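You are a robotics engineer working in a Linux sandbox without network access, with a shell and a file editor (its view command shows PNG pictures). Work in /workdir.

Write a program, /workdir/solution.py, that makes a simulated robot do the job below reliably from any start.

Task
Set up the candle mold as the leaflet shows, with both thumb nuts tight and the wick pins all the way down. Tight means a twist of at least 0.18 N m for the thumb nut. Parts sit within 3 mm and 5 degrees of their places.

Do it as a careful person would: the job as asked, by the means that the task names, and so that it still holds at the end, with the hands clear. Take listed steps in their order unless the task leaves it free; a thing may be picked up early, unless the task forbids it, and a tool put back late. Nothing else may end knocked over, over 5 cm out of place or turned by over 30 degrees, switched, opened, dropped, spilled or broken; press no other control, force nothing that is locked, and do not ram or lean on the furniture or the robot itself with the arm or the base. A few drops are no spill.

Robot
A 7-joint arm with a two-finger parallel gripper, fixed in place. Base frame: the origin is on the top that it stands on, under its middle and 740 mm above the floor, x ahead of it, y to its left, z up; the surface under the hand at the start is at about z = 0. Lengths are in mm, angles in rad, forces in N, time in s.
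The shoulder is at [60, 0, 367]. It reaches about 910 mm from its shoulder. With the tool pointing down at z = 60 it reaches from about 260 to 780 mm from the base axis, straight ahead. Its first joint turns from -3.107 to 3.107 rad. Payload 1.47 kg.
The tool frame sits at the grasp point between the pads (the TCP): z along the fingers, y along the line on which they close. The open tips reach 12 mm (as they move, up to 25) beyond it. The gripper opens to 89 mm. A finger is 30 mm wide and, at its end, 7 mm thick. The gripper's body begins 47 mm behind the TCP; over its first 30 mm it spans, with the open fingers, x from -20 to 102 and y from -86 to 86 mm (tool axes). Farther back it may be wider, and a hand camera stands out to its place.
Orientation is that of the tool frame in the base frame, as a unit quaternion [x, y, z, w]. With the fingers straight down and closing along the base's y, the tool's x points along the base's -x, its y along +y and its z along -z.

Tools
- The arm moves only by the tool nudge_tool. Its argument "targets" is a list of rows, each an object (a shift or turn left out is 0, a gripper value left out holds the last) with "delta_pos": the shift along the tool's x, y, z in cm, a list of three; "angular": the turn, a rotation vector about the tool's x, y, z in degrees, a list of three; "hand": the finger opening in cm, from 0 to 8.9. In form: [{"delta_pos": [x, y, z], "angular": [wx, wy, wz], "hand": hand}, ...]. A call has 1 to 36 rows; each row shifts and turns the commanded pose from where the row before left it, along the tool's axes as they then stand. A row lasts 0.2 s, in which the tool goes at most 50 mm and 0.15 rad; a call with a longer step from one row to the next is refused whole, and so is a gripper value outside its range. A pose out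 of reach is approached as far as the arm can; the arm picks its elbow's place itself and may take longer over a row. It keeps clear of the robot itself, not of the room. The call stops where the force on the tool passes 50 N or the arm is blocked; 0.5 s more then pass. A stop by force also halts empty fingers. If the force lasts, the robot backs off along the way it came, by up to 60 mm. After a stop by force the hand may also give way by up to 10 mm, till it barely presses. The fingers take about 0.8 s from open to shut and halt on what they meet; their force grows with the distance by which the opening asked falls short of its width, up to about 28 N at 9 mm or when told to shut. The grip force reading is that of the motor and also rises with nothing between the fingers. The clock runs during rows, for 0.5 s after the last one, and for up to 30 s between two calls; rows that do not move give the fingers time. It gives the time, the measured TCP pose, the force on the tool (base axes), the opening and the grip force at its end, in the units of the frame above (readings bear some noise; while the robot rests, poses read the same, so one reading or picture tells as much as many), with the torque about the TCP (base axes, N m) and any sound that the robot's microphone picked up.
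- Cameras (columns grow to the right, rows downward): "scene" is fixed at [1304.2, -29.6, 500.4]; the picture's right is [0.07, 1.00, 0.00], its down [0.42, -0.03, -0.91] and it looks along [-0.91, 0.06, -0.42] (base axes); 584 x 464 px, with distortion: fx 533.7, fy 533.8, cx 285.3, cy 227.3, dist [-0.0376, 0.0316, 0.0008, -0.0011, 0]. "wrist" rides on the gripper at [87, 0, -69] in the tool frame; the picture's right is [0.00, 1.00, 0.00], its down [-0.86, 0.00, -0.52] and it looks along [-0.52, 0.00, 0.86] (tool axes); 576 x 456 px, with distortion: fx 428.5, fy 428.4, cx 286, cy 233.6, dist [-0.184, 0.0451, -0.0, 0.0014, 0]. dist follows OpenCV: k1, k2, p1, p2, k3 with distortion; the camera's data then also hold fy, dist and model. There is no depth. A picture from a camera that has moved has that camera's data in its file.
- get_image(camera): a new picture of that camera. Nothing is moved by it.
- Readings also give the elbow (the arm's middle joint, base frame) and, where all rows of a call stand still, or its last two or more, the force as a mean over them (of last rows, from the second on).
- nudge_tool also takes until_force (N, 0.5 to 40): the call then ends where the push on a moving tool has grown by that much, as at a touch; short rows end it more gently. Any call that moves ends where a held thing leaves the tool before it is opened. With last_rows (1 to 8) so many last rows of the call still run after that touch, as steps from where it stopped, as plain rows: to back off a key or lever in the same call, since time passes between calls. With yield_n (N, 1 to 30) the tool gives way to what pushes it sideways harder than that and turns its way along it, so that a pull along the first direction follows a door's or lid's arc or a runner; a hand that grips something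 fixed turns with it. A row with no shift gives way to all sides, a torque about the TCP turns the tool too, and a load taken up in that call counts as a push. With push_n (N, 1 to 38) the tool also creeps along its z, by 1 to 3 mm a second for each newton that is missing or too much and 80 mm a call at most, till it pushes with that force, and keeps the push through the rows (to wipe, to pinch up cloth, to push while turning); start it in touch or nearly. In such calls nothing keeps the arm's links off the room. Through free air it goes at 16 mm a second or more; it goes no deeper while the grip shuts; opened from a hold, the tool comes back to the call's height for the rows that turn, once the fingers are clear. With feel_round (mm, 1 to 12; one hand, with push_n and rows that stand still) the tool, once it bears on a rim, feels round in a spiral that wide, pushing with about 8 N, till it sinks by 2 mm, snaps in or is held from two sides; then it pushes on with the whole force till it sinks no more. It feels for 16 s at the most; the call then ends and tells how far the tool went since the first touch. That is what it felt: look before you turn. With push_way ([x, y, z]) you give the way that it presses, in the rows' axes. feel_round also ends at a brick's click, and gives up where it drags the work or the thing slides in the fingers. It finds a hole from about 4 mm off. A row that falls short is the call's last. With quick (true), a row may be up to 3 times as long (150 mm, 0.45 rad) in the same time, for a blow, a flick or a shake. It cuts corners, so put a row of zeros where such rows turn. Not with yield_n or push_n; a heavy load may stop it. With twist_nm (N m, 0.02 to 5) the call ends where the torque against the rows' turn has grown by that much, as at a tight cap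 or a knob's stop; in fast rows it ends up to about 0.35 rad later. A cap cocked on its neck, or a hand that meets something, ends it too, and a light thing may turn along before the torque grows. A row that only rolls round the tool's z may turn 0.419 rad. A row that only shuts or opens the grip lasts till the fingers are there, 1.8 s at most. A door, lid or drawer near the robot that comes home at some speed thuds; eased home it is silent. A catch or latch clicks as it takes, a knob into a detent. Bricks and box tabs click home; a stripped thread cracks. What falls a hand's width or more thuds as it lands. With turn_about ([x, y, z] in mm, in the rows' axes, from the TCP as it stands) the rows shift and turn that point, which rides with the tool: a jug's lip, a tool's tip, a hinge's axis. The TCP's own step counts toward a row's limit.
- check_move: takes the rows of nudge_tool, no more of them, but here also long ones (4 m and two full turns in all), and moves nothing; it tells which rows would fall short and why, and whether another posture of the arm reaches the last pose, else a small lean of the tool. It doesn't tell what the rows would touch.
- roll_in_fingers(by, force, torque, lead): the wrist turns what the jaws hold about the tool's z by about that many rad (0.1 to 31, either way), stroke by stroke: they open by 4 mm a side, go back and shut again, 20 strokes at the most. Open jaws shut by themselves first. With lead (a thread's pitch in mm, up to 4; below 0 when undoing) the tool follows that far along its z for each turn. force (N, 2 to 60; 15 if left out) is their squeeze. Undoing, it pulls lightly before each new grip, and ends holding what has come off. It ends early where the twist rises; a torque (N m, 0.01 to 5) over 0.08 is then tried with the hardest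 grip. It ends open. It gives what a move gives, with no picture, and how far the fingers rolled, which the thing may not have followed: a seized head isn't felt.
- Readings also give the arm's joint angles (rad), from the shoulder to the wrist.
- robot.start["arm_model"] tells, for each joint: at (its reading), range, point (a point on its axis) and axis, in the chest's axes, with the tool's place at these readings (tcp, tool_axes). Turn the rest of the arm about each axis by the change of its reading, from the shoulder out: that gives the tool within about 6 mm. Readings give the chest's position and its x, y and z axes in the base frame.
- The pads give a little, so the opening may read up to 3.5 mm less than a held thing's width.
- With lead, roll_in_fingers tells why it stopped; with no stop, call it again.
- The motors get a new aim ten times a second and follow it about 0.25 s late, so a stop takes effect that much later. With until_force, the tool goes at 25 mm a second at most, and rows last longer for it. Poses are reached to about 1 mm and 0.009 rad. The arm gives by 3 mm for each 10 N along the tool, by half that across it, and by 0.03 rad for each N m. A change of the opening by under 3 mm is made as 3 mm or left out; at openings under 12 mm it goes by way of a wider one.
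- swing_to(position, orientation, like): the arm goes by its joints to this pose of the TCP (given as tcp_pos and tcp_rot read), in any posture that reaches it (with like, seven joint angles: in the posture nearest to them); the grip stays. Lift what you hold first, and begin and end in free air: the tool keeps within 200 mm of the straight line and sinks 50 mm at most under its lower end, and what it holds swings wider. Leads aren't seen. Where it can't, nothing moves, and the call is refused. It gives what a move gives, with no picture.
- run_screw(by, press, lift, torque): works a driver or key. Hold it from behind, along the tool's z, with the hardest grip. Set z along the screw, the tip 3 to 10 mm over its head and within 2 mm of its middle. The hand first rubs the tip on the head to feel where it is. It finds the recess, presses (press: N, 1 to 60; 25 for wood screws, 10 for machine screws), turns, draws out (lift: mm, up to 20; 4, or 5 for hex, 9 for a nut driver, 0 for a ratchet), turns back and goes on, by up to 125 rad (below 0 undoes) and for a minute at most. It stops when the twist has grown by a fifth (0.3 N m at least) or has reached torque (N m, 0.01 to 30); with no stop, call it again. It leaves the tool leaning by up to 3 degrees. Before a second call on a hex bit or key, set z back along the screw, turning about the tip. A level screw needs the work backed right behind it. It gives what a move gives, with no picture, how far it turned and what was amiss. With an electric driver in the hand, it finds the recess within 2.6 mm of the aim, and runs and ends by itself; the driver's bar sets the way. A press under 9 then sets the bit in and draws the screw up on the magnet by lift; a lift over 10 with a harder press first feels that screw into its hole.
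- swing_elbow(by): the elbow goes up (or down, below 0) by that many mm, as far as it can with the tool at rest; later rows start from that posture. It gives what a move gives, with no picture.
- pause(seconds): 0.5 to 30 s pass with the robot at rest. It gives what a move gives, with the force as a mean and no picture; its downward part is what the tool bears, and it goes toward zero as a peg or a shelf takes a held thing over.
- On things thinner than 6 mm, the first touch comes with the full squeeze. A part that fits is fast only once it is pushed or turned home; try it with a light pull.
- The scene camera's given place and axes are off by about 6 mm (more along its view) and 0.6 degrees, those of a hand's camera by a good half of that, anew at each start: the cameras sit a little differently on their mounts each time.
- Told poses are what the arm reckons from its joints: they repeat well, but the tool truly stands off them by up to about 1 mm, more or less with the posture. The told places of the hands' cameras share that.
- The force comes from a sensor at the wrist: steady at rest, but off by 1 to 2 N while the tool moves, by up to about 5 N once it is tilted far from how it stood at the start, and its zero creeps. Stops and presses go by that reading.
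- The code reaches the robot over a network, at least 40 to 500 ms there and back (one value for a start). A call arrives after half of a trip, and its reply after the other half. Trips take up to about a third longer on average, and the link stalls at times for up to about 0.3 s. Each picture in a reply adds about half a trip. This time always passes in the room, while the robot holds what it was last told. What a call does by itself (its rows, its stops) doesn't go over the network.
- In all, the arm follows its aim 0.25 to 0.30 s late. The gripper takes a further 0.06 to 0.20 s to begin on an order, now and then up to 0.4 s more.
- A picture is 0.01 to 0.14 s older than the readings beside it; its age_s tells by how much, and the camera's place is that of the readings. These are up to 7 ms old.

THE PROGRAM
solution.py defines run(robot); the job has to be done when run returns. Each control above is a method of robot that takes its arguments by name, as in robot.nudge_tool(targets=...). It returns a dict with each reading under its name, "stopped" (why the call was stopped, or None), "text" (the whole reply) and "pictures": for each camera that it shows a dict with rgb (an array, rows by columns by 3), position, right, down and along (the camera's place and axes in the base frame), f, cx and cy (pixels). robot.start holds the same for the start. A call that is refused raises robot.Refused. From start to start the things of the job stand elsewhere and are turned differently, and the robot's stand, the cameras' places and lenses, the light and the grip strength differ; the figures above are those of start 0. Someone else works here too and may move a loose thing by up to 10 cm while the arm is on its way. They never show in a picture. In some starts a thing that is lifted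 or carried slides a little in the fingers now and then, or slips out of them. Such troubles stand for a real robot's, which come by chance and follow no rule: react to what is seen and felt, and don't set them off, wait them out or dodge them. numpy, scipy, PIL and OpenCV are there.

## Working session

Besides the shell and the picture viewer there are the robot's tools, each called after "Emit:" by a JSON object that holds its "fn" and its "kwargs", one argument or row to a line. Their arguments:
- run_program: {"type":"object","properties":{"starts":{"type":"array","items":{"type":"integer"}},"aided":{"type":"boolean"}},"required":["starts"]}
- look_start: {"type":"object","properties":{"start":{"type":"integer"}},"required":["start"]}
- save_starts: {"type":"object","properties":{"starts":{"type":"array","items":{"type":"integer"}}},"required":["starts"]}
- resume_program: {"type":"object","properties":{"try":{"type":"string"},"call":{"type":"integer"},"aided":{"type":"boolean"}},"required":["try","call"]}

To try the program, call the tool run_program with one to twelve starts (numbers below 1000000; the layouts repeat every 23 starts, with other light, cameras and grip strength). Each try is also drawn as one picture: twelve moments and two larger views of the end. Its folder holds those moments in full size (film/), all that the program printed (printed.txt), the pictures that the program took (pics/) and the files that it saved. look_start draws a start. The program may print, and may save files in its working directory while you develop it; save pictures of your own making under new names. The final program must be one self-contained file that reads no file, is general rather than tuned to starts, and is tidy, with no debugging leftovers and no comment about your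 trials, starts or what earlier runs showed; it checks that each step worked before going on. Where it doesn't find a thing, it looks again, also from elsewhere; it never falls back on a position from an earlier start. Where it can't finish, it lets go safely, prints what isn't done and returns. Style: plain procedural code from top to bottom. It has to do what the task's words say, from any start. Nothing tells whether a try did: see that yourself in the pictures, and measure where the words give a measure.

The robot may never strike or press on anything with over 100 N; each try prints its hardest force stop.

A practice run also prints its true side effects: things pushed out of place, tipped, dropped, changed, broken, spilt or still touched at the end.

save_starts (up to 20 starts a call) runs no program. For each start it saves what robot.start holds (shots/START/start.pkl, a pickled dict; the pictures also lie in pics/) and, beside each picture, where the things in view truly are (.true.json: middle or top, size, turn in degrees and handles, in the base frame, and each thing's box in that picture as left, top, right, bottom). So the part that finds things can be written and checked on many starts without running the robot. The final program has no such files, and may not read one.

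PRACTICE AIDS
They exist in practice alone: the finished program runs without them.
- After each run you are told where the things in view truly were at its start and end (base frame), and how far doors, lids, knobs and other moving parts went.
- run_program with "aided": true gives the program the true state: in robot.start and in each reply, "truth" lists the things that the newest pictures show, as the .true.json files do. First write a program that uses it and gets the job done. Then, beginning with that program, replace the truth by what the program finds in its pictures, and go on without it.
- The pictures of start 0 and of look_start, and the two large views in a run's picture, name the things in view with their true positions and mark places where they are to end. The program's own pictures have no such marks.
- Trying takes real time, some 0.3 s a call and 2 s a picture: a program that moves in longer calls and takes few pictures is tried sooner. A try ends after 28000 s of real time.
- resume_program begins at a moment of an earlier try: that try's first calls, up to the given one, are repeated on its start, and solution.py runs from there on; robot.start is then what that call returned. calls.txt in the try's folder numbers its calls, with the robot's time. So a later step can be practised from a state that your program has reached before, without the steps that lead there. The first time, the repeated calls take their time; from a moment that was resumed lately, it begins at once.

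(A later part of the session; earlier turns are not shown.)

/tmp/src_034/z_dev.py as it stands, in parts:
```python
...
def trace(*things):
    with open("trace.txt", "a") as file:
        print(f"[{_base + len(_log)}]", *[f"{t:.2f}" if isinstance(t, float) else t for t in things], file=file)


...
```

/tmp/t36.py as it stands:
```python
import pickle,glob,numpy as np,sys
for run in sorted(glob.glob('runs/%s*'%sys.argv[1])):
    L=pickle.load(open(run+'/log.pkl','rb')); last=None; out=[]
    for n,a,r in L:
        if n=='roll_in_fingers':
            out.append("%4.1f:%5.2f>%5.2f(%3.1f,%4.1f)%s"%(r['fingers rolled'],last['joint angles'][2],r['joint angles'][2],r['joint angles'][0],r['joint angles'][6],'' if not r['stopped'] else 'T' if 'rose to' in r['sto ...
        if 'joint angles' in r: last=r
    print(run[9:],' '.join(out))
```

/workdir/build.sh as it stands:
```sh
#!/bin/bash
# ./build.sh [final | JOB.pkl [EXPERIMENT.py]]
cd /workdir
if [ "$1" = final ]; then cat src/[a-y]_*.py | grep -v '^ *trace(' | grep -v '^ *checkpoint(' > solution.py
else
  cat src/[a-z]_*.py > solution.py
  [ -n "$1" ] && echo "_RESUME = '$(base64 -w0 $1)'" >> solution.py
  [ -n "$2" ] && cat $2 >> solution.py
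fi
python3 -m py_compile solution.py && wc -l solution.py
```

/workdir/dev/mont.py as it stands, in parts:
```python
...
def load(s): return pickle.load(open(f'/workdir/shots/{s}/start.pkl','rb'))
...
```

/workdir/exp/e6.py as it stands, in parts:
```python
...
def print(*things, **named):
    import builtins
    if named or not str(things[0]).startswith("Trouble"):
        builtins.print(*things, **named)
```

```bash
cd /workdir && ./build.sh final && awk 'length>120' solution.py; python3 -m pyflakes solution.py 2>&1 | head; ./build.sh && rm -rf /tmp/src_035 && cp -r src /tmp/src_035
```

```text
1712 solution.py
python3.13: No module named pyflakes
1818 solution.py
```

Emit:
{"fn": "run_program", "kwargs": {
  "starts": [153,154,155,156,158,159,160,161,162,163,164,180]
}}

```text
start 153: the program ran to its end; ended at 924 s after 344 calls; force stops 0; side effects: none; picture: runs/035_start153/film.png
truly, at the start (base frame, mm): round mold tube middle [95.0, 616.0, 33.0], turned -168.0 degrees; square mold tube middle [356.0, 704.0, 33.0], turned 51.0 degrees; hexagonal mold tube middle [114.0, 760.0, 33.0], turned -170.0 degrees; wick bridge middle [164.0, 495.0, 7.0], turned -89.0 degrees; wick pin middle [284.0, 253.0, 59.0], turned -90.0 degrees; wick pin middle [284.0, 201.0, 59.0], turned -90.0 degrees; wick pin middle [284.0, 148.0, 59.0], turned -90.0 degrees; thumb nut middle [328.0, 398.0, 8.0], turned 38.0 degrees; thumb nut middle [4.0, 428.0, 8.0], turned -134.0 degrees
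truly, at the end (base frame, mm): round mold tube middle [243.0, 572.0, 49.0], turned 177.0 degrees; square mold tube middle [243.0, 500.0, 49.0], turned 90.0 degrees; hexagonal mold tube middle [243.0, 428.0, 49.0], turned -150.0 degrees; wick bridge middle [243.0, 500.0, 89.0], turned -90.0 degrees; wick pin middle [244.0, 573.0, 69.0], turned -69.0 degrees; wick pin middle [243.0, 501.0, 69.0], turned -54.0 degrees; wick pin middle [243.0, 429.0, 69.0], turned -53.0 degrees; thumb nut middle [243.0, 625.0, 103.0], turned 95.0 degrees; thumb nut middle [243.0, 375.0, 103.0], turned -149.0 degrees; leaflet middle [531.0, 489.0, 133.0], turned -83.0 degrees
truly, parts that move: kitchen scale tare button slides from 0 (shut) to 2 (open) mm: -0 at the start, -0 to -0 on the way, -0 at the end
The mold is set up.
cpu 25 calls 344 pictures 63

start 154: the program ran to its end; ended at 828 s after 330 calls; force stops 0; side effects: none; picture: runs/035_start154/film.png
truly, at the start (base frame, mm): round mold tube middle [138.0, 629.0, 33.0], turned 132.0 degrees; square mold tube middle [48.0, 671.0, 33.0], turned 78.0 degrees; hexagonal mold tube middle [292.0, 675.0, 33.0], turned 130.0 degrees; wick bridge middle [157.0, 314.0, 7.0], turned -179.0 degrees; wick pin middle [284.0, 253.0, 59.0], turned -90.0 degrees; wick pin middle [284.0, 201.0, 59.0], turned -90.0 degrees; wick pin middle [284.0, 148.0, 59.0], turned -90.0 degrees; thumb nut middle [329.0, 394.0, 8.0], turned -49.0 degrees; thumb nut middle [388.0, 262.0, 8.0], turned 111.0 degrees; leaflet middle [513.0, 524.0, 133.0], turned -77.0 degrees
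truly, at the end (base frame, mm): round mold tube middle [243.0, 572.0, 49.0], turned 116.0 degrees; square mold tube middle [243.0, 500.0, 49.0], turned 90.0 degrees; hexagonal mold tube middle [243.0, 428.0, 49.0], turned 150.0 degrees; wick bridge middle [243.0, 501.0, 89.0], turned -90.0 degrees; wick pin middle [243.0, 573.0, 69.0], turned -68.0 degrees; wick pin middle [242.0, 501.0, 69.0], turned -58.0 degrees; wick pin middle [243.0, 429.0, 69.0], turned -82.0 degrees; thumb nut middle [243.0, 625.0, 103.0], turned 25.0 degrees; thumb nut middle [243.0, 375.0, 103.0], turned 177.0 degrees; leaflet middle [513.0, 524.0, 133.0], turned -77.0 degrees
truly, parts that move: kitchen scale tare button slides from 0 (shut) to 2 (open) mm: -0 at the start, -0 to -0 on the way, -0 at the end
Trouble: the fingers did not close on the square tube
The mold is set up.
cpu 26 calls 330 pictures 60

start 155: the program ran to its end; ended at 961 s after 366 calls; force stops 0; side effects: none; picture: runs/035_start155/film.png
truly, at the start (base frame, mm): round mold tube middle [58.0, 286.0, 33.0], turned 64.0 degrees; square mold tube middle [457.0, 424.0, 33.0], turned -42.0 degrees; hexagonal mold tube middle [340.0, 381.0, 33.0], turned -111.0 degrees; wick bridge middle [421.0, 168.0, 7.0], turned -21.0 degrees; wick pin middle [597.0, 334.0, 59.0], turned 0.0 degrees; wick pin middle [649.0, 333.0, 59.0], turned 0.0 degrees; wick pin middle [702.0, 334.0, 59.0], turned 0.0 degrees; thumb nut middle [663.0, 411.0, 8.0], turned 81.0 degrees; thumb nut middle [524.0, 371.0, 8.0], turned 3.0 degrees; leaflet middle [352.0, 607.0, 133.0], turned 4.0 degrees; milk pan middle [-150.0, 565.0, 49.0], turned 160.0 degrees
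truly, at the end (base frame, mm): round mold tube middle [278.0, 293.0, 49.0], turned 19.0 degrees; square mold tube middle [350.0, 293.0, 49.0], turned -90.0 degrees; hexagonal mold tube middle [422.0, 293.0, 49.0], turned 180.0 degrees; wick bridge middle [350.0, 292.0, 89.0], turned 0.0 degrees; wick pin middle [278.0, 292.0, 69.0], turned 22.0 degrees; wick pin middle [350.0, 292.0, 69.0], turned 16.0 degrees; wick pin middle [422.0, 293.0, 69.0], turned 12.0 degrees; thumb nut middle [475.0, 293.0, 103.0], turned -165.0 degrees; thumb nut middle [225.0, 293.0, 103.0], turned 52.0 degrees; leaflet middle [352.0, 607.0, 133.0], turned 4.0 degrees
The mold is set up.
cpu 26 calls 366 pictures 66

start 156: the program ran to its end; ended at 973 s after 382 calls; force stops 1, the hardest at 50 N; side effects: none; picture: runs/035_start156/film.png
truly, at the start (base frame, mm): round mold tube middle [666.0, 4.0, 33.0], turned 103.0 degrees; square mold tube middle [817.0, -272.0, 33.0], turned 88.0 degrees; hexagonal mold tube middle [542.0, -362.0, 33.0], turned 6.0 degrees; wick bridge middle [554.0, -157.0, 7.0], turned 177.0 degrees; wick pin middle [353.0, -284.0, 59.0], turned -180.0 degrees; wick pin middle [301.0, -283.0, 59.0], turned -180.0 degrees; wick pin middle [248.0, -284.0, 59.0], turned -180.0 degrees; thumb nut middle [246.0, -399.0, 8.0], turned 164.0 degrees; thumb nut middle [587.0, -45.0, 8.0], turned 137.0 degrees; kitchen scale middle [80.0, -515.0, 9.0], turned 170.0 degrees
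truly, at the end (base frame, mm): round mold tube middle [672.0, -243.0, 49.0], turned 88.0 degrees; square mold tube middle [600.0, -242.0, 49.0], turned 90.0 degrees; hexagonal mold tube middle [528.0, -243.0, 49.0], turned 60.0 degrees; wick bridge middle [600.0, -243.0, 89.0], turned 180.0 degrees; wick pin middle [529.0, -243.0, 69.0], turned -165.0 degrees; wick pin middle [673.0, -243.0, 69.0], turned -150.0 degrees; wick pin middle [600.0, -243.0, 69.0], turned -161.0 degrees; thumb nut middle [475.0, -243.0, 103.0], turned -106.0 degrees; thumb nut middle [725.0, -243.0, 103.0], turned 156.0 degrees; leaflet middle [691.0, -536.0, 133.0], turned -172.0 degrees
truly, parts that move: kitchen scale tare button slides from 0 (shut) to 2 (open) mm: -0 at the start, -0 to -0 on the way, -0 at the end
The mold is set up.
cpu 26 calls 382 pictures 66

start 158: the program ran to its end; ended at 960 s after 448 calls; force stops 0; side effects: none; picture: runs/035_start158/film.png
truly, at the start (base frame, mm): round mold tube middle [712.0, -298.0, 33.0], turned -157.0 degrees; square mold tube middle [637.0, -186.0, 33.0], turned -7.0 degrees; hexagonal mold tube middle [478.0, -408.0, 33.0], turned 97.0 degrees; wick bridge middle [385.0, -122.0, 7.0], turned 2.0 degrees; wick pin middle [203.0, -334.0, 59.0], turned -180.0 degrees; wick pin middle [151.0, -333.0, 59.0], turned -180.0 degrees; wick pin middle [98.0, -334.0, 59.0], turned -180.0 degrees; thumb nut middle [30.0, -175.0, 8.0], turned -26.0 degrees; thumb nut middle [290.0, -405.0, 8.0], turned -40.0 degrees; kitchen scale middle [-70.0, -565.0, 9.0], turned 170.0 degrees
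truly, at the end (base frame, mm): round mold tube middle [523.0, -293.0, 49.0], turned -157.0 degrees; square mold tube middle [450.0, -293.0, 49.0], turned 0.0 degrees; hexagonal mold tube middle [378.0, -293.0, 49.0], turned 120.0 degrees; wick bridge middle [450.0, -293.0, 89.0], turned 0.0 degrees; wick pin middle [379.0, -293.0, 69.0], turned -172.0 degrees; wick pin middle [451.0, -292.0, 69.0], turned -140.0 degrees; wick pin middle [523.0, -293.0, 69.0], turned -132.0 degrees; thumb nut middle [325.0, -293.0, 103.0], turned 68.0 degrees; thumb nut middle [575.0, -293.0, 103.0], turned -41.0 degrees; leaflet middle [430.0, -574.0, 133.0], turned 176.0 degrees
truly, parts that move: kitchen scale tare button slides from 0 (shut) to 2 (open) mm: -0 at the start, -0 to -0 on the way, -0 at the end
Trouble: the third pin did not find its hole
The mold is set up.
cpu 29 calls 448 pictures 86

start 159: the program ran to its end; ended at 980 s after 412 calls; force stops 0; side effects: none; picture: runs/035_start159/film.png
truly, at the start (base frame, mm): round mold tube middle [257.0, 8.0, 33.0], turned 154.0 degrees; square mold tube middle [145.0, 261.0, 33.0], turned -26.0 degrees; hexagonal mold tube middle [369.0, 346.0, 33.0], turned 179.0 degrees; wick bridge middle [527.0, 32.0, 7.0], turned -47.0 degrees; wick pin middle [647.0, 284.0, 59.0], turned 0.0 degrees; wick pin middle [699.0, 283.0, 59.0], turned 0.0 degrees; wick pin middle [752.0, 284.0, 59.0], turned 0.0 degrees; thumb nut middle [454.0, 339.0, 8.0], turned -133.0 degrees; thumb nut middle [621.0, 376.0, 8.0], turned -47.0 degrees
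truly, at the end (base frame, mm): round mold tube middle [328.0, 243.0, 49.0], turned -176.0 degrees; square mold tube middle [400.0, 243.0, 49.0], turned -90.0 degrees; hexagonal mold tube middle [472.0, 243.0, 49.0], turned 180.0 degrees; wick bridge middle [399.0, 242.0, 89.0], turned 0.0 degrees; wick pin middle [327.0, 243.0, 69.0], turned 28.0 degrees; wick pin middle [399.0, 243.0, 69.0], turned 28.0 degrees; wick pin middle [472.0, 243.0, 69.0], turned 34.0 degrees; thumb nut middle [275.0, 243.0, 103.0], turned -45.0 degrees; thumb nut middle [525.0, 243.0, 103.0], turned 12.0 degrees; leaflet middle [314.0, 520.0, 133.0], turned -6.0 degrees
The mold is set up.
cpu 26 calls 412 pictures 77

start 160: the program ran to its end; ended at 866 s after 352 calls; force stops 0; side effects: none; picture: runs/035_start160/film.png
truly, at the start (base frame, mm): round mold tube middle [353.0, 353.0, 33.0], turned -30.0 degrees; square mold tube middle [152.0, 255.0, 33.0], turned -55.0 degrees; hexagonal mold tube middle [211.0, 347.0, 33.0], turned -87.0 degrees; wick bridge middle [358.0, 39.0, 7.0], turned 168.0 degrees; wick pin middle [647.0, 284.0, 59.0], turned 0.0 degrees; wick pin middle [699.0, 283.0, 59.0], turned 0.0 degrees; wick pin middle [752.0, 284.0, 59.0], turned 0.0 degrees; thumb nut middle [591.0, 340.0, 8.0], turned 180.0 degrees; thumb nut middle [584.0, 181.0, 8.0], turned -47.0 degrees
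truly, at the end (base frame, mm): round mold tube middle [328.0, 243.0, 49.0], turned -31.0 degrees; square mold tube middle [400.0, 243.0, 49.0], turned -90.0 degrees; hexagonal mold tube middle [472.0, 243.0, 49.0], turned 180.0 degrees; wick bridge middle [401.0, 244.0, 89.0], turned 180.0 degrees; wick pin middle [329.0, 244.0, 69.0], turned 27.0 degrees; wick pin middle [473.0, 244.0, 69.0], turned 26.0 degrees; wick pin middle [401.0, 244.0, 69.0], turned 3.0 degrees; thumb nut middle [275.0, 243.0, 103.0], turned 89.0 degrees; thumb nut middle [525.0, 243.0, 103.0], turned 53.0 degrees; leaflet middle [352.0, 545.0, 133.0], turned -1.0 degrees
The mold is set up.
cpu 26 calls 352 pictures 64

start 161: the program ran to its end; ended at 1207 s after 566 calls; force stops 0; side effects: none; picture: runs/035_start161/film.png
truly, at the start (base frame, mm): round mold tube middle [322.0, -67.0, 33.0], turned -163.0 degrees; square mold tube middle [425.0, 230.0, 33.0], turned 89.0 degrees; hexagonal mold tube middle [233.0, 160.0, 33.0], turned 136.0 degrees; wick bridge middle [531.0, -125.0, 7.0], turned 142.0 degrees; wick pin middle [697.0, 134.0, 59.0], turned 0.0 degrees; wick pin middle [749.0, 133.0, 59.0], turned 0.0 degrees; wick pin middle [802.0, 134.0, 59.0], turned 0.0 degrees; thumb nut middle [764.0, -38.0, 8.0], turned 48.0 degrees; thumb nut middle [623.0, 46.0, 8.0], turned -53.0 degrees
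truly, at the end (base frame, mm): round mold tube middle [378.0, 93.0, 49.0], turned -122.0 degrees; square mold tube middle [450.0, 93.0, 49.0], turned 90.0 degrees; hexagonal mold tube middle [522.0, 93.0, 49.0], turned 120.0 degrees; wick bridge middle [451.0, 94.0, 89.0], turned 180.0 degrees; wick pin middle [379.0, 94.0, 69.0], turned -60.0 degrees; wick pin middle [451.0, 93.0, 69.0], turned 0.0 degrees; wick pin middle [523.0, 94.0, 69.0], turned 1.0 degrees; thumb nut middle [575.0, 93.0, 103.0], turned 175.0 degrees; thumb nut middle [325.0, 93.0, 103.0], turned -73.0 degrees; leaflet middle [414.0, 398.0, 133.0], turned 7.0 degrees
Trouble: the fingers did not close on the round tube
Trouble: a swing was stopped: the held thing left the tool; the commanded pose is now the measured one
Trouble: a swing was stopped: the held thing left the tool; the commanded pose is now the measured one
Trouble: the second nut slipped out of the fingers
Trouble: a move was stopped: stopped in row 6: the held thing left the tool; the commanded pose is now the measured one
The mold is set up.
cpu 66 calls 566 pictures 101

start 162: the program ran to its end; ended at 858 s after 358 calls; force stops 0; side effects: none; picture: runs/035_start162/film.png
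truly, at the start (base frame, mm): round mold tube middle [745.0, 211.0, 33.0], turned -76.0 degrees; square mold tube middle [608.0, 38.0, 33.0], turned -64.0 degrees; hexagonal mold tube middle [568.0, 384.0, 33.0], turned 41.0 degrees; wick bridge middle [402.0, 268.0, 7.0], turned 78.0 degrees; wick pin middle [380.0, -93.0, 59.0], turned -135.0 degrees; wick pin middle [343.0, -129.0, 59.0], turned -135.0 degrees; wick pin middle [305.0, -167.0, 59.0], turned -135.0 degrees; thumb nut middle [333.0, 58.0, 8.0], turned 101.0 degrees
truly, at the end (base frame, mm): round mold tube middle [577.0, 162.0, 49.0], turned -77.0 degrees; square mold tube middle [526.0, 111.0, 49.0], turned -45.0 degrees; hexagonal mold tube middle [475.0, 60.0, 49.0], turned 45.0 degrees; wick bridge middle [526.0, 112.0, 89.0], turned 45.0 degrees; wick pin middle [475.0, 61.0, 69.0], turned -107.0 degrees; wick pin middle [526.0, 111.0, 69.0], turned -91.0 degrees; wick pin middle [577.0, 162.0, 69.0], turned -89.0 degrees; thumb nut middle [437.0, 23.0, 103.0], turned -51.0 degrees; thumb nut middle [614.0, 199.0, 103.0], turned 107.0 degrees; leaflet middle [743.0, -95.0, 133.0], turned -139.0 degrees
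truly, parts that move: kitchen scale tare button slides from 0 (shut) to 2 (open) mm: -0 at the start, -0 to -0 on the way, -0 at the end
Trouble: the fingers did not close on the bridge
The mold is set up.
cpu 26 calls 358 pictures 65

start 163: the program ran to its end; ended at 903 s after 364 calls; force stops 0; side effects: none; picture: runs/035_start163/film.png
truly, at the start (base frame, mm): round mold tube middle [229.0, 137.0, 33.0], turned 103.0 degrees; square mold tube middle [314.0, -244.0, 33.0], turned 119.0 degrees; hexagonal mold tube middle [551.0, -68.0, 33.0], turned 36.0 degrees; wick bridge middle [213.0, -117.0, 7.0], turned -123.0 degrees; wick pin middle [694.0, -292.0, 59.0], turned -45.0 degrees; wick pin middle [730.0, -329.0, 59.0], turned -45.0 degrees; wick pin middle [768.0, -366.0, 59.0], turned -45.0 degrees; thumb nut middle [402.0, -221.0, 8.0], turned 84.0 degrees; thumb nut middle [613.0, -386.0, 8.0], turned -90.0 degrees; leaflet middle [616.0, 121.0, 133.0], turned -38.0 degrees; milk pan middle [329.0, 400.0, 49.0], turned 115.0 degrees
truly, at the end (base frame, mm): round mold tube middle [440.0, -95.0, 49.0], turned 42.0 degrees; square mold tube middle [490.0, -146.0, 49.0], turned 135.0 degrees; hexagonal mold tube middle [541.0, -198.0, 49.0], turned -45.0 degrees; wick bridge middle [491.0, -146.0, 89.0], turned 135.0 degrees; wick pin middle [439.0, -96.0, 69.0], turned -33.0 degrees; wick pin middle [491.0, -147.0, 69.0], turned -31.0 degrees; wick pin middle [542.0, -197.0, 69.0], turned 30.0 degrees; thumb nut middle [402.0, -58.0, 103.0], turned 119.0 degrees; thumb nut middle [578.0, -235.0, 103.0], turned -37.0 degrees; leaflet middle [616.0, 121.0, 133.0], turned -38.0 degrees
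truly, parts that move: kitchen scale tare button slides from 0 (shut) to 2 (open) mm: -0 at the start, -0 to -0 on the way, -0 at the end
The mold is set up.
cpu 25 calls 364 pictures 68

start 164: the program ran to its end; ended at 823 s after 321 calls; force stops 0; side effects: none; picture: runs/035_start164/film.png
truly, at the start (base frame, mm): round mold tube middle [248.0, 729.0, 33.0], turned 80.0 degrees; square mold tube middle [411.0, 500.0, 33.0], turned -88.0 degrees; hexagonal mold tube middle [151.0, 646.0, 33.0], turned 135.0 degrees; wick bridge middle [114.0, 442.0, 7.0], turned 114.0 degrees; wick pin middle [334.0, 203.0, 59.0], turned -90.0 degrees; wick pin middle [333.0, 151.0, 59.0], turned -90.0 degrees; wick pin middle [334.0, 98.0, 59.0], turned -90.0 degrees; thumb nut middle [215.0, 267.0, 8.0], turned 37.0 degrees; thumb nut middle [382.0, 410.0, 8.0], turned -59.0 degrees
truly, at the end (base frame, mm): round mold tube middle [293.0, 522.0, 49.0], turned 65.0 degrees; square mold tube middle [293.0, 450.0, 49.0], turned -90.0 degrees; hexagonal mold tube middle [293.0, 378.0, 49.0], turned 150.0 degrees; wick bridge middle [293.0, 451.0, 89.0], turned 90.0 degrees; wick pin middle [293.0, 379.0, 69.0], turned -67.0 degrees; wick pin middle [294.0, 451.0, 69.0], turned -54.0 degrees; wick pin middle [294.0, 522.0, 69.0], turned -52.0 degrees; thumb nut middle [293.0, 325.0, 103.0], turned 41.0 degrees; thumb nut middle [293.0, 575.0, 103.0], turned -29.0 degrees; leaflet middle [602.0, 475.0, 133.0], turned -88.0 degrees
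The mold is set up.
cpu 25 calls 321 pictures 58

start 180: the program ran to its end; ended at 966 s after 347 calls; force stops 1, the hardest at 50 N; side effects: none; picture: runs/035_start180/film.png
truly, at the start (base frame, mm): round mold tube middle [329.0, 388.0, 33.0], turned 59.0 degrees; square mold tube middle [210.0, 322.0, 33.0], turned 35.0 degrees; hexagonal mold tube middle [347.0, 149.0, 33.0], turned 40.0 degrees; wick bridge middle [508.0, 100.0, 7.0], turned -122.0 degrees; wick pin middle [697.0, 334.0, 59.0], turned 0.0 degrees; wick pin middle [749.0, 333.0, 59.0], turned 0.0 degrees; wick pin middle [802.0, 334.0, 59.0], turned 0.0 degrees; thumb nut middle [669.0, 229.0, 8.0], turned -137.0 degrees; thumb nut middle [709.0, 141.0, 8.0], turned 59.0 degrees; leaflet middle [354.0, 558.0, 133.0], turned 1.0 degrees; milk pan middle [-50.0, 565.0, 49.0], turned 160.0 degrees
truly, at the end (base frame, mm): round mold tube middle [378.0, 293.0, 49.0], turned 44.0 degrees; square mold tube middle [450.0, 293.0, 49.0], turned 0.0 degrees; hexagonal mold tube middle [522.0, 293.0, 49.0], turned 0.0 degrees; wick bridge middle [449.0, 292.0, 89.0], turned 180.0 degrees; wick pin middle [378.0, 292.0, 69.0], turned 21.0 degrees; wick pin middle [449.0, 293.0, 69.0], turned 9.0 degrees; wick pin middle [522.0, 293.0, 69.0], turned 43.0 degrees; thumb nut middle [575.0, 293.0, 103.0], turned -76.0 degrees; thumb nut middle [325.0, 293.0, 103.0], turned 11.0 degrees; leaflet middle [354.0, 558.0, 133.0], turned 1.0 degrees
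truly, parts that move: kitchen scale tare button slides from 0 (shut) to 2 (open) mm: -0 at the start, -0 to -0 on the way, -0 at the end
The mold is set up.
cpu 24 calls 347 pictures 63
```

```bash
cd /workdir && cat dev/show.py; python3 - <<'EOF'
import pickle
for s in (156,180):
    L=pickle.load(open(f'runs/035_start{s}/log.pkl','rb'))
    for i,(n,a,r) in enumerate(L):
        st=r.get('stopped')
        f=r.get('ft_force')
        if (st and ('50' in st or 'force' in st.lower() and 'grew' not in st)) or (f is not None and max(map(abs,f))>20):
            print(s,i,n,{k:v for k,v in a.items() if k!='targets'},st,f,r.get('tcp_pos'))
EOF
```

```text
import pickle,sys
L=pickle.load(open(sys.argv[1]+'/log.pkl','rb'))
for s in sys.argv[2:]:
    a,b=(s.split('-')*2)[:2]
    for i in range(int(a),int(b)+1):
        n,k,r=L[i]; print(i,n,{x:(len(v) if x=='targets' else v) for x,v in k.items() if x not in('like','orientation','position')},r.get('tcp_pos'),r.get('ft_force'),r.get('grip_width'),r.get('joint angles'),(r.get('stopped') or '')[:60], r['text'][:150] if 'refused' in n else '')
156 44 nudge_tool {'until_force': 4} stopped in row 15: the force on the tool changed by as much as was asked; the commanded pose now lies on the row's line, as far along as the tool got [0.1, -0.2, 0.7] [398.9, 27.4, 27.6]
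156 65 nudge_tool {'until_force': 8} stopped in row 7: the force on the tool changed by as much as was asked; the commanded pose now lies on the row's line, as far along as the tool got [-0.3, -0.2, 0.4] [671.1, -242.4, 72.3]
156 88 nudge_tool {'until_force': 8} stopped in row 7: the force on the tool changed by as much as was asked; the commanded pose now lies on the row's line, as far along as the tool got [-0.3, -0.4, 0.7] [594.4, -242.2, 77.3]
156 111 nudge_tool {'until_force': 8} stopped in row 7: the force on the tool changed by as much as was asked; the commanded pose now lies on the row's line, as far along as the tool got [0.8, -0.9, 0.0] [527.5, -242.4, 71.9]
156 140 nudge_tool {'until_force': 12} stopped in row 11: the force on the tool changed by as much as was asked; the commanded pose now lies on the row's line, as far along as the tool got [-0.3, -0.4, 0.9] [598.8, -242.8, 109.4]
156 167 nudge_tool {'turn_about': [0.8619585344591769, 1.2630688710453342, 0.0], 'push_n': 4} stopped in row 3: the force on the tool passed its limit at 50 N (the readings are from after the stop); the commanded pose is now the measured one [-2.0, 0.5, -3.3] [724.4, -243.9, 128.9]
156 180 nudge_tool {'until_force': 11} stopped in row 9: the force on the tool changed by as much as was asked; the commanded pose now lies on the row's line, as far along as the tool got [-0.1, 0.5, 0.3] [725.4, -241.5, 127.8]
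156 207 nudge_tool {'until_force': 11} stopped in row 8: the force on the tool changed by as much as was asked; the commanded pose now lies on the row's line, as far along as the tool got [0.6, 0.3, 0.3] [475.3, -242.6, 128.4]
156 327 nudge_tool {'until_force': 6} stopped in row 11: the force on the tool changed by as much as was asked; the commanded pose now lies on the row's line, as far along as the tool got [-0.4, -0.3, 1.3] [528.7, -243.7, 145.6]
156 353 nudge_tool {'until_force': 6} stopped in row 12: the force on the tool changed by as much as was asked; the commanded pose now lies on the row's line, as far along as the tool got [-0.1, -0.4, 1.7] [600.6, -244.1, 145.7]
156 379 nudge_tool {'until_force': 6} stopped in row 12: the force on the tool changed by as much as was asked; the commanded pose now lies on the row's line, as far along as the tool got [-0.4, -0.3, 1.6] [672.6, -244.2, 145.6]
180 45 nudge_tool {'until_force': 8} stopped in row 7: the force on the tool changed by as much as was asked; the commanded pose now lies on the row's line, as far along as the tool got [0.0, -0.3, 0.9] [377.1, 292.0, 71.5]
180 67 nudge_tool {'until_force': 8} stopped in row 7: the force on the tool changed by as much as was asked; the commanded pose now lies on the row's line, as far along as the tool got [0.3, -0.5, 0.7] [449.5, 292.1, 71.9]
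180 89 nudge_tool {'until_force': 8} stopped in row 7: the force on the tool changed by as much as was asked; the commanded pose now lies on the row's line, as far along as the tool got [0.1, -0.2, 1.0] [521.5, 292.1, 72.1]
180 116 nudge_tool {'until_force': 12} stopped in row 11: the force on the tool changed by as much as was asked; the commanded pose now lies on the row's line, as far along as the tool got [1.5, -0.1, 0.8] [448.7, 292.3, 109.6]
180 140 nudge_tool {'turn_about': [-1.0236542643089024, -0.5005801349504395, 0.0], 'push_n': 4} stopped in row 5: the force on the tool passed its limit at 50 N (the readings are from after the stop); the commanded pose is now the measured one [0.0, -0.4, -0.9] [324.6, 293.5, 129.0]
180 147 nudge_tool {'until_force': 11} stopped in row 6: the force on the tool changed by as much as was asked; the commanded pose now lies on the row's line, as far along as the tool got [3.9, 0.7, 0.1] [325.5, 292.0, 128.7]
180 168 nudge_tool {'until_force': 11} stopped in row 8: the force on the tool changed by as much as was asked; the commanded pose now lies on the row's line, as far along as the tool got [3.9, 1.1, -0.7] [574.3, 293.3, 128.6]
180 271 nudge_tool {'until_force': 8} stopped in row 25: the force on the tool changed by as much as was asked; the commanded pose now lies on the row's line, as far along as the tool got [-1.1, -0.5, 0.8] [375.6, 290.3, 126.1]
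180 279 nudge_tool {'until_force': 6} stopped in row 11: the force on the tool changed by as much as was asked; the commanded pose now lies on the row's line, as far along as the tool got [0.3, -0.4, 1.0] [376.6, 291.9, 145.4]
180 296 nudge_tool {'until_force': 3} stopped in row 16: the force on the tool changed by as much as was asked; the commanded pose now lies on the row's line, as far along as the tool got [0.5, -0.5, 0.5] [445.9, 289.2, 205.6]
180 300 nudge_tool {'until_force': 3} stopped in row 7: the force on the tool changed by as much as was asked; the commanded pose now lies on the row's line, as far along as the tool got [0.8, -0.2, 0.9] [448.2, 290.1, 205.4]
180 313 nudge_tool {'until_force': 6} stopped in row 12: the force on the tool changed by as much as was asked; the commanded pose now lies on the row's line, as far along as the tool got [0.4, -0.2, 1.4] [449.7, 291.8, 145.5]
180 330 nudge_tool {'until_force': 3} stopped in row 17: the force on the tool changed by as much as was asked; the commanded pose now lies on the row's line, as far along as the tool got [1.1, -0.2, 0.9] [522.4, 284.8, 207.5]
180 335 nudge_tool {'until_force': 8} stopped in row 25: the force on the tool changed by as much as was asked; the commanded pose now lies on the row's line, as far along as the tool got [-0.1, 0.0, 1.0] [522.0, 285.9, 127.5]
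180 344 nudge_tool {'until_force': 6} stopped in row 11: the force on the tool changed by as much as was asked; the commanded pose now lies on the row's line, as far along as the tool got [0.0, -0.4, 1.0] [521.3, 291.8, 145.7]
```

```bash
cd /workdir && grep -n "" runs/035_start158/trace.txt | sed -n '/== 11/,$p' | cut -c1-200; python3 /tmp/t36.py 035
```

```text
118:[314] == 11 t 771.10
119:[314]   plan third pin 1.82 tilt 0.00 0.00 at [0.   0.   2.99] rolls -0.06 -0.04
120:[317]   check every row is in reach
121:[318]   seen [ 0.1   0.71 -0.  ] [-0.  0.  0.]
122:[323]   gripped 15.60 moved [-0.1  -0.84  0.02] fit 0.90
123:[328]   in hand 0.87
124:[330]   peck 0.00 0 True 0.02
125:[332]   in hand 0.87
126:[334]   peck 2.50 0 True 0.02
127:[336]   in hand 0.87
128:[338]   peck -2.50 0 True 0.02
129:[340]   in hand 0.91
130:[342]   peck 5.00 0 True 0.02
131:[344]   in hand 0.91
132:[346]   peck -5.00 0 True 0.02
133:[348]   in hand 0.89
134:[350]   peck 7.50 0 True 0.02
135:[352]   in hand 0.77
136:[354]   peck -7.50 0 True 0.22
137:[356]   in hand 0.76
138:[358]   peck 0.00 2.20 True 0.02
139:[360]   in hand 0.77
140:[362]   peck 2.50 2.20 True 0.02
141:[364]   in hand 0.78
142:[366]   peck -2.50 2.20 True -0.18
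143:[368]   in hand 0.76
144:[370]   peck 5.00 2.20 True -0.08
145:[372]   in hand 0.72
146:[374]   peck -5.00 2.20 True -0.18
147:[376]   in hand 0.71
148:[378]   peck 7.50 2.20 True -0.08
149:[380]   in hand 0.72
150:[382]   peck -7.50 2.20 True -0.18
151:[384]   in hand 0.72
152:[386]   peck 0.00 -2.20 True 0.02
153:[388]   in hand 0.34
154:[388]   slid? [0.85 1.51 0.2 ] [ 1.52 43.22 -0.02] 0.73
155:[390]   peck 2.50 -2.20 True 0.13
156:[392]   in hand 0.73
157:[394]   peck -2.50 -2.20 True 0.23
158:[396]   in hand 0.73
159:[398]   peck 5.00 -2.20 True 0.13
160:[400]   in hand 0.72
161:[402]   peck -5.00 -2.20 True 0.33
162:[404]   in hand 0.74
163:[406]   peck 7.50 -2.20 True 0.33
164:[408]   in hand 0.71
165:[410]   peck -7.50 -2.20 True 0.13
166:[411] !! the third pin did not find its hole
167:[415]   in hand 0.58
168:[415]   slid? [ 0.43 -1.03  0.15] [-0.13  3.57  0.01] 0.76
169:[417]   peck 0.00 0 False -8.02
170:[418]   down 0.19 [0.3, 0.9, 5.7]
171:[421]   plan third pin 1.81 tilt 0.00 0.00 at [0.   0.   2.99] rolls -0.05 -0.04
172:[424]   check every row is in reach
173:[425]   seen [-0.52  0.23 -0.19] [ 0.  0. -0.]
174:[430]   gripped 15.60 moved [-0.04 -0.36  0.02] fit 0.72
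175:[435]   in hand 0.94
176:[437]   peck 0.00 0 False -10.28
177:[438]   down -0.88 [-0.4, -0.8, 4.7]
178:[442]   confirm third pin [ 0.06 -1.14 -1.1 ] 7.04 fit 0.93 1.00
179:[447]   pressed -0.26
180:[447] == 12 t 959.30
start153 20.4: 0.07>-0.35(1.5, 3.0)  8.0: 0.05> 0.03(1.3, 0.1) 20.4: 0.14>-0.07(1.2, 3.1) 11.5: 0.13> 0.19(0.9, 0.5)  7.2: 0.06>-0.42(1.6, 2.1)T  3.8: 0.16>-0.16(1.3, 1.4)T  0.0: 0.06> 0.06(1.2,-1.5)T  0.0: 0.09> 0.08(1.0,-1.4)T
start154 20.4: 0.04>-0.36(1.5, 3.0)  8.0: 0.05> 0.02(1.3, 0.1) 20.4: 0.14>-0.06(1.2, 3.1) 11.5: 0.16> 0.19(0.9, 0.6)  7.2: 0.05>-0.35(1.5, 1.8)T  3.7: 0.14>-0.17(1.3, 1.4)T  0.4: 0.05>-0.01(1.3,-1.1)T  0.9: 0.07> 0.14(1.0,-1.5)T
start155 19.9: 0.01> 0.40(0.7, 2.6)  8.5: 0.04> 0.27(0.8, 0.7) 20.6: 0.04>-0.51(1.1, 3.0) 11.3: 0.03>-0.06(0.7, 0.3)  7.4: 0.03> 0.27(0.8,-0.2)T  3.7: 0.04>-0.41(1.0, 1.1)T  0.8:-0.03> 0.04(1.0,-1.8)T  7.1: 0.03>-0.35(1.0, 1.2)T  1.6: 0.08> 0.14(0.9,-0.2)T 14.3: 0.02>-0.09(0.7, 0.7)T
start156 20.2: 0.06>-0.47(-0.1, 2.8)  8.2: 0.07>-0.13(-0.3, 0.3) 20.8: 0.04>-0.85(0.3, 3.0) 11.1: 0.01>-0.84(0.3, 2.8)  7.0: 0.04>-0.40(-0.2, 1.9)T  3.5: 0.07>-0.48(-0.0, 1.2)T 10.8: 0.05>-1.26(0.1, 3.1)  5.6: 0.02>-0.41(-0.1, 0.6)T  0.4: 0.04>-0.03(-0.3,-1.1)T  0.0: 0.01>-0.01(-0.5,-1.5)T
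start158 20.6: 0.06>-0.75(0.1, 2.9)  7.8: 0.02>-0.76(0.1, 2.7) 20.8:-0.07>-1.03(0.3, 3.1) 11.1:-0.15>-0.95(0.2, 2.9)  7.4: 0.05>-0.61(-0.0, 1.8)T  3.6:-0.02>-0.43(-0.4, 1.2)T  0.7: 0.01> 0.06(-0.6,-1.7)T  0.8:-0.09>-0.09(-0.7,-1.7)T
start159 19.9:-0.05> 0.41(0.4, 2.6)  8.5:-0.03> 0.23(0.6, 0.7) 20.6: 0.04>-0.57(1.0, 3.0) 11.3: 0.04>-0.08(0.6, 0.3)  8.4: 0.05> 0.26(0.6,-0.3)T  3.5: 0.04>-0.45(0.9, 1.1)T  4.3:-0.20> 0.01(0.8,-0.3)T  0.8: 0.04> 0.10(0.4,-1.6)T  0.4:-0.03>-0.00(0.8,-1.1)T  0.6: 0.01>-0.10(0.6,-0.9)T  4.3: 0.04> 0.18(0.7,-0.3)T
start160 19.9:-0.01> 0.42(0.4, 2.6)  8.5:-0.00> 0.22(0.6, 0.6) 20.6: 0.03>-0.57(1.0, 3.0) 11.3: 0.03>-0.08(0.6, 0.3)  9.8:-0.02> 0.25(0.6, 1.2)T  3.4: 0.03>-0.43(0.9, 1.1)T  0.4:-0.18>-0.16(1.0,-1.1)T  0.9: 0.03> 0.09(0.4,-1.6)T
start161 20.1:-0.43> 0.48(-0.1, 2.6)  8.3:-0.47> 0.04(0.3, 0.5) 20.6: 0.01>-0.65(0.8, 3.0) 11.3: 0.04>-0.15(0.3, 0.3)  6.9:-0.47> 0.19(0.2, 1.9)T  3.7: 0.04>-0.44(0.6, 1.1)T  0.4:-0.46>-0.38(0.7,-1.0)T  0.8: 0.01> 0.07(0.1,-1.7)T
start162 20.6: 0.02>-0.60(0.8, 3.0)  7.8: 0.04>-0.65(0.9, 2.7) 20.1:-0.02>-0.27(0.3, 2.7) 11.8:-0.00>-0.13(0.2, 0.8)  7.4: 0.02>-0.50(0.8, 1.7)T  3.4:-0.03>-0.27(0.3, 1.2)T  0.4: 0.04>-0.04(0.4,-1.1)T  0.8:-0.08>-0.03(0.1,-1.8)T
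start163 19.9:-0.31>-0.22(0.0, 2.6)  8.5:-0.10>-0.14(-0.0, 0.6) 20.6: 0.02>-0.77(0.2, 2.9) 11.3: 0.03>-0.25(-0.2, 0.2)  7.4:-0.01>-0.07(-0.1,-0.1)T  3.7: 0.03>-0.49(0.0, 1.0)T  0.8:-0.03>-0.01(-0.2,-1.8)T  0.8: 0.00> 0.05(-0.5,-1.7)T
start164 20.4: 0.03>-0.38(1.5, 2.9)  8.0: 0.04> 0.00(1.2, 0.1) 20.6: 0.06>-0.72(1.7, 3.1) 11.3:-0.11>-0.16(1.1, 0.3)  7.2: 0.05>-0.39(1.5, 1.9)T  3.7: 0.04>-0.21(1.2, 1.2)T  0.8: 0.04> 0.15(1.1,-1.7)T  0.8: 0.04> 0.13(0.8,-1.7)T
start180 20.6:-0.00>-0.73(1.6, 3.1)  7.8:-0.16>-0.38(1.2, 3.0) 20.6: 0.04>-0.56(1.0, 3.0) 11.3: 0.04>-0.07(0.6, 0.3)  8.7: 0.07>-0.12(1.0, 0.2)T  3.7: 0.04>-0.44(0.9, 1.1)T  8.0: 0.06>-0.28(1.1, 0.2)T  0.8: 0.00> 0.07(0.5,-1.6)T  0.2: 0.06> 0.04(0.8,-1.3)T
```

```bash
cd /workdir && python3 dev/show.py runs/035_start156 158-183 | cut -c1-260; sed -n '/== 6/,/== 7/p' runs/035_start156/trace.txt; python3 dev/show.py runs/035_start180 134-150 | cut -c1-260; sed -n '/== 6/,/== 7/p' runs/035_start180/trace.txt; python3 - <<'EOF'
import pickle
for s,i in ((156,167),(180,140)):
    L=pickle.load(open(f'runs/035_start{s}/log.pkl','rb'))
    print(L[i-1][2]['time_s'],L[i][2]['text'])
EOF
```

```text
158 nudge_tool {'targets': 3} [585.6, -45.8, 27.0] [0.1, 0.0, 0.3] 37.9 [-0.037, 0.733, -0.047, 1.963, 0.079, 0.45, 0.126]  
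159 nudge_tool {'targets': 1} [585.5, -45.8, 26.9] [0.0, -0.2, 0.3] 24.8 [-0.037, 0.733, -0.047, 1.963, 0.079, 0.45, 0.126]  
160 get_image {'camera': 'wrist'} None None None None  
161 nudge_tool {'targets': 3} [585.7, -45.8, 47.7] [0.3, 0.2, 0.1] 24.8 [-0.033, 0.679, -0.052, 1.979, 0.075, 0.487, 0.129]  
162 nudge_tool {'targets': 4} [585.8, -45.9, 163.1] [-0.2, -0.1, -0.2] 24.8 [-0.017, 0.417, -0.075, 1.995, 0.049, 0.733, 0.147]  
163 swing_to {} [722.9, -244.1, 162.6] [-0.2, 0.2, -0.2] 24.8 [-0.36, 1.084, 0.016, 0.846, -0.017, 1.215, -1.393]  
164 nudge_tool {'targets': 4} [723.3, -243.9, 145.1] [-0.3, 0.3, -0.1] 24.8 [-0.36, 1.107, 0.016, 0.855, -0.017, 1.183, -1.391]  
165 get_image {'camera': 'wrist'} None None None None  
166 nudge_tool {'targets': 5} [723.0, -243.8, 133.8] [0.1, 0.0, -0.2] 24.8 [-0.36, 1.121, 0.017, 0.862, -0.019, 1.164, -1.393]  
167 nudge_tool {'targets': 18, 'turn_about': [0.8619585344591769, 1.2630688710453342, 0.0], 'push_n': 4} [724.4, -243.9, 128.9] [-2.0, 0.5, -3.3] 24.8 [-0.361, 1.112, 0.019, 0.895, -0.017, 1.124, -1.395] stopped in row 3: the force on the tool passed its limit
168 nudge_tool {'targets': 14, 'until_force': 11} [725.2, -243.7, 145.1] [0.0, -0.4, -0.4] 24.8 [-0.361, 1.096, 0.019, 0.878, -0.019, 1.157, -1.395]  
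169 swing_to {} [723.5, -243.7, 145.3] [0.0, -0.2, -0.1] 24.8 [-0.358, 1.101, 0.016, 0.864, -0.023, 1.176, -1.393]  
170 nudge_tool {'targets': 3} [723.4, -243.9, 144.9] [-0.1, 0.0, -0.3] 24.8 [-0.358, 1.103, 0.017, 0.864, -0.021, 1.176, -1.393]  
171 get_image {'camera': 'wrist'} None None None None  
172 nudge_tool {'targets': 6} [725.7, -241.0, 133.4] [0.0, -0.1, -0.2] 24.8 [-0.36, 1.124, 0.023, 0.86, -0.016, 1.155, -1.391]  
173 nudge_tool {'targets': 18, 'turn_about': [-0.5179642071193484, 0.505581598677395, 0.0], 'push_n': 4} [725.4, -241.6, 128.3] [-1.4, 2.0, 1.4] 24.8 [-0.182, 1.173, -0.387, 0.833, 0.389, 1.197, 1.262]  
174 nudge_tool {'targets': 14, 'until_force': 11} [725.9, -243.0, 143.1] [-0.1, -0.2, -0.5] 24.8 [-0.18, 1.147, -0.393, 0.84, 0.384, 1.208, 1.264]  
175 swing_to {} [724.7, -243.2, 144.8] [0.0, -0.2, -0.3] 24.8 [-0.379, 1.108, 0.059, 0.857, -0.054, 1.178, -1.384]  
176 nudge_tool {'targets': 3} [724.6, -243.0, 144.4] [-0.1, -0.1, -0.5] 24.8 [-0.379, 1.108, 0.059, 0.857, -0.054, 1.178, -1.382]  
177 get_image {'camera': 'wrist'} None None None None  
178 nudge_tool {'targets': 5} [723.3, -244.8, 133.2] [0.0, -0.3, -0.1] 24.8 [-0.382, 1.119, 0.059, 0.869, -0.054, 1.154, -1.382]  
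179 nudge_tool {'targets': 18, 'turn_about': [-0.5179642071193484, 0.505581598677395, 0.0], 'push_n': 4} [725.4, -241.5, 127.7] [-0.3, 5.5, 1.7] 24.8 [-0.194, 1.161, -0.356, 0.852, 0.367, 1.18, 1.258]  
180 nudge_tool {'targets': 14, 'until_force': 11} [725.4, -241.5, 127.8] [-0.1, 0.5, 0.3] 24.8 [-0.195, 1.164, -0.354, 0.843, 0.365, 1.185, 1.258] stopped in row 9: the force on the tool changed by as much a 
181 nudge_tool {'targets': 1} [725.4, -241.5, 127.7] [-0.1, -0.2, 0.0] 37.2 [-0.195, 1.164, -0.354, 0.843, 0.363, 1.185, 1.258]  
182 nudge_tool {'targets': 2} [725.1, -241.5, 140.5] [0.1, -0.4, 0.1] 37.2 [-0.195, 1.145, -0.358, 0.841, 0.36, 1.206, 1.26]  
183 nudge_tool {'targets': 5} [725.5, -241.2, 166.1] [-0.1, -0.3, 0.2] 37.2 [-0.197, 1.115, -0.361, 0.82, 0.353, 1.255, 1.265]  
[146] == 6 t 239.30
[146]   plan first nut 1.02 tilt 0.00 0.00 at [ 0.    0.   12.32] rolls -0.09 -0.09
[149]   check every row is in reach
[150]   seen [ 0.47 -0.14  0.  ] [ 0.  0. -0.]
[154]   regrip 26.70 0.27
[157]   regrip 26.00 -0.27
[161]   gripped 24.80 moved [ 0.3  -1.35 -0.08] fit 0.83
[166]   in hand 0.86
[168]   nut turned [ 0.65 -1.33  5.94] [-2.0, 0.5, -3.3] stopped in row 3: the force on the tool passed its limit at 50 N (the readings are from after the stop); the commanded pose is now the measured one
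[169]   nut pulled False 22.14 [0.0, -0.4, -0.4]
[172]   in hand 0.27
[172]   slid? [-1.38  0.75  0.29] [ 1.22  7.4  -0.01] 0.80
[174]   nut turned [2.63 1.07 5.62] [-1.4, 2.0, 1.4] None
[175]   nut pulled False 20.41 [-0.1, -0.2, -0.5]
[178]   in hand 0.81
[180]   nut turned [2.77 1.08 5.01] [-0.3, 5.5, 1.7] None
[181]   nut pulled True 5.12 [-0.1, 0.5, 0.3]
[185]   nut at [0.42 1.9 ] 4.36 0.95
[185] == 7 t 305.10
134 nudge_tool {'targets': 3} [706.8, 140.7, 47.6] [0.3, -0.2, -0.3] 24.7 [0.169, 1.052, 0.065, 1.257, -0.073, 0.836, -0.314]  
135 nudge_tool {'targets': 4} [707.4, 140.9, 163.3] [0.4, -0.5, -0.3] 24.7 [0.162, 0.845, 0.075, 1.274, -0.065, 1.023, -0.318]  
136 swing_to {} [323.7, 293.4, 162.9] [0.1, -0.6, -0.4] 24.7 [0.799, 0.056, 0.037, 2.515, 0.009, 0.571, -1.407]  
137 nudge_tool {'targets': 4} [323.6, 293.7, 145.0] [0.0, -0.4, -0.2] 24.7 [0.798, 0.108, 0.04, 2.522, 0.003, 0.513, -1.403]  
138 get_image {'camera': 'wrist'} None None None None  
139 nudge_tool {'targets': 5} [323.6, 293.5, 133.7] [0.4, -0.5, -0.1] 24.7 [0.796, 0.141, 0.04, 2.522, 0.002, 0.482, -1.4]  
140 nudge_tool {'targets': 18, 'turn_about': [-1.0236542643089024, -0.5005801349504395, 0.0], 'push_n': 4} [324.6, 293.5, 129.0] [0.0, -0.4, -0.9] 24.7 [0.796, 0.157, 0.04, 2.522, -0.007, 0.464, -1.395] stopped in row 5: the force on the tool passed its limit 
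141 nudge_tool {'targets': 14, 'until_force': 11} [325.2, 292.6, 144.6] [0.5, -0.4, -0.3] 24.7 [0.794, 0.11, 0.04, 2.52, -0.01, 0.515, -1.389]  
142 swing_to {} [323.7, 293.9, 145.3] [0.2, -0.1, -0.2] 24.7 [0.796, 0.108, 0.042, 2.52, -0.01, 0.517, -1.384]  
143 nudge_tool {'targets': 3} [323.8, 293.9, 145.2] [0.2, -0.3, -0.1] 24.7 [0.796, 0.108, 0.042, 2.52, -0.01, 0.517, -1.384]  
144 get_image {'camera': 'wrist'} None None None None  
145 nudge_tool {'targets': 6} [323.4, 295.3, 132.9] [0.0, -0.2, -0.1] 24.7 [0.792, 0.145, 0.047, 2.525, 0.003, 0.466, -1.396]  
146 nudge_tool {'targets': 18, 'turn_about': [-0.8340772390325775, -0.9551784320473757, 0.0], 'push_n': 4} [325.5, 292.0, 128.7] [4.5, -1.5, 3.1] 24.7 [1.061, 0.159, -0.22, 2.529, 0.099, 0.454, 1.328]  
147 nudge_tool {'targets': 14, 'until_force': 11} [325.5, 292.0, 128.7] [3.9, 0.7, 0.1] 24.7 [1.061, 0.159, -0.22, 2.531, 0.096, 0.452, 1.33] stopped in row 6: the force on the tool changed by as much a 
148 nudge_tool {'targets': 1} [325.5, 291.9, 128.6] [0.2, -0.3, 0.1] 37.2 [1.061, 0.159, -0.22, 2.529, 0.098, 0.454, 1.333]  
149 nudge_tool {'targets': 2} [323.1, 293.2, 141.3] [0.2, -0.4, 0.1] 37.2 [1.066, 0.119, -0.223, 2.527, 0.072, 0.501, 1.349]  
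150 nudge_tool {'targets': 5} [323.0, 293.1, 165.9] [0.4, -0.2, 0.3] 37.2 [1.066, 0.047, -0.227, 2.517, 0.033, 0.581, 1.377]  
[122] == 6 t 230.30
[122]   plan first nut 0.59 tilt -0.00 0.00 at [ 0.    0.   12.32] rolls -0.04 0.05
[125]   check every row is in reach
[126]   seen [-0.03  0.29 -0.  ] [ 0. -0.  0.]
[130]   regrip 26.80 0.31
[134]   gripped 24.70 moved [-0.45  0.5   0.18] fit 0.88
[139]   in hand 0.87
[141]   nut turned [-0.53 -0.37  5.68] [0.0, -0.4, -0.9] stopped in row 5: the force on the tool passed its limit at 50 N (the readings are from after the stop); the commanded pose is now the measured one
[142]   nut pulled False 21.29 [0.5, -0.4, -0.3]
[145]   in hand 0.60
[145]   slid? [0.19 0.45 1.  ] [-0.32  8.07  0.02] 0.91
[147]   nut turned [-0.06 -1.37  6.39] [4.5, -1.5, 3.1] None
[148]   nut pulled True 6.39 [3.9, 0.7, 0.1]
[152]   nut at [-1.32 -0.77] 5.52 0.96
[152] == 7 t 285.10
271.9 time_s: 273.0
tcp_pos: [724.4, -243.9, 128.9]
tcp_rot: [0.866, 0.501, 0.004, 0.004]
ft_force: [-2.0, 0.5, -3.3]
ft_torque: [0.04, -0.15, -0.01]
grip_width: 24.8
gripper_force: 23.5
joint angles: [-0.361, 1.112, 0.019, 0.895, -0.017, 1.124, -1.395]
elbow: [327.9, -100.0, 449.8]
joints allow a turn about the tool's z of: [4.712, -1.745]
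chest position: [-0.2, 0.1, 367.0]
chest axes: [[1.0, 0.0, -0.0001], [0.0, 1.0, 0.0], [0.0001, 0.0, 1.0]]
stops so far: 1, the hardest at 50 N
stopped in row 3: the force on the tool passed its limit at 50 N (the readings are from after the stop); the commanded pose is now the measured one
263.0 time_s: 264.7
tcp_pos: [324.6, 293.5, 129.0]
tcp_rot: [0.438, 0.899, -0.001, -0.002]
ft_force: [0.0, -0.4, -0.9]
ft_torque: [0.08, 0.0, 0.01]
grip_width: 24.7
gripper_force: 22.7
joint angles: [0.796, 0.157, 0.04, 2.522, -0.007, 0.464, -1.395]
elbow: [126.9, 71.0, 648.1]
joints allow a turn about the tool's z of: [5.061, -1.745]
chest position: [0.1, -0.1, 367.0]
chest axes: [[1.0, 0.0, 0.0], [0.0, 1.0, 0.0], [0.0, 0.0, 1.0]]
stops so far: 1, the hardest at 50 N
stopped in row 5: the force on the tool passed its limit at 50 N (the readings are from after the stop); the commanded pose is now the measured one
```

```bash
cd /workdir && cat > /tmp/t43.py <<'EOF'
import glob,re,sys,collections
rows=[]
for f in sorted(sum((glob.glob(f'runs/{b}*/trace.txt') for b in sys.argv[1:]),[])):
    cur=[]
    for l in open(f):
        m=re.search(r'nut turned \[(.*?)\] \[(.*?)\] (.*)',l)
        if m: cur.append([float(x) for x in m[1].split()]+[m[3][:18]])
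        m=re.search(r'nut pulled (\w+) ([-\d.]+)',l)
        if m:
            cur[-1]+= [m[1],float(m[2])]
            if m[1]=='True': rows.append((f[5:17],cur)); cur=[]
    if cur: rows.append((f[5:17],cur))
print(collections.Counter(len(c) for _,c in rows))
import numpy as np
first=np.array([c[0][:3] for _,c in rows if len(c)==1]); print(first.mean(0),first.std(0),first[:,2].min(),first[:,2].max())
for n,c in rows:
    if len(c)>1: print(n,c)
EOF
python3 /tmp/t43.py 026 029 031 034 035; ls exp; ls runs | head -100 | tr '\n' ' '
```

```text
Counter({1: 115, 2: 2, 3: 1})
[0.2846087  0.18486957 5.60373913] [0.97064505 1.01993722 0.42337251] 4.88 6.97
026_start104 [[-0.13, 1.03, 7.61, 'stopped in row 4: ', 'False', 21.61], [-1.5, 0.4, 5.5, 'None', 'True', 5.5]]
035_start156 [[0.65, -1.33, 5.94, 'stopped in row 3: ', 'False', 22.14], [2.63, 1.07, 5.62, 'None', 'False', 20.41], [2.77, 1.08, 5.01, 'None', 'True', 5.12]]
035_start180 [[-0.53, -0.37, 5.68, 'stopped in row 5: ', 'False', 21.29], [-0.06, -1.37, 6.39, 'None', 'True', 6.39]]
e1.py
e2.py
e3.py
e4.py
e5.py
e6.py
e7.py
002_start1 004_start0 005_start0 006_start0 007_start0 008_start0 009_start0 010_start18 010_start20 010_start23 010_start7 011_start1 011_start10 011_start20 011_start25 011_start32 011_start35 012_start23 013_start10 013_start23 014_start0 014_start1 015_start1 016_start1 016_start2 016_start3 016_start4 016_start5 016_start6 017_start1 017_start2 017_start23 017_start3 017_start5 017_start6 018_start0 018_start1 018_start10 018_start11 018_start12 018_start17 018_start18 018_start19 018_start4 018_start6 018_start7 018_start9 019_start0 019_start1 019_start13 019_start14 019_start16 019_start3 019_start5 019_start8 020_start11 020_start15 020_start21 020_start22 020_start24 020_start27 020_start29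 020_start30 020_start33 020_start36 020_start41 020_start9 021_start0 021_start1 021_start13 021_start14 021_start16 021_start3 021_start5 021_start8 022_start100 022_start101 022_start102 022_start103 023_start100 023_start103 024_start10 024_start3 024_start5 024_start6 025_start1 025_start12 025_start14 025_start17 025_start19 025_start2 025_start22 025_start7 026_start104 026_start105 026_start106 026_start107 026_start108 026_start109 026_start110 
```

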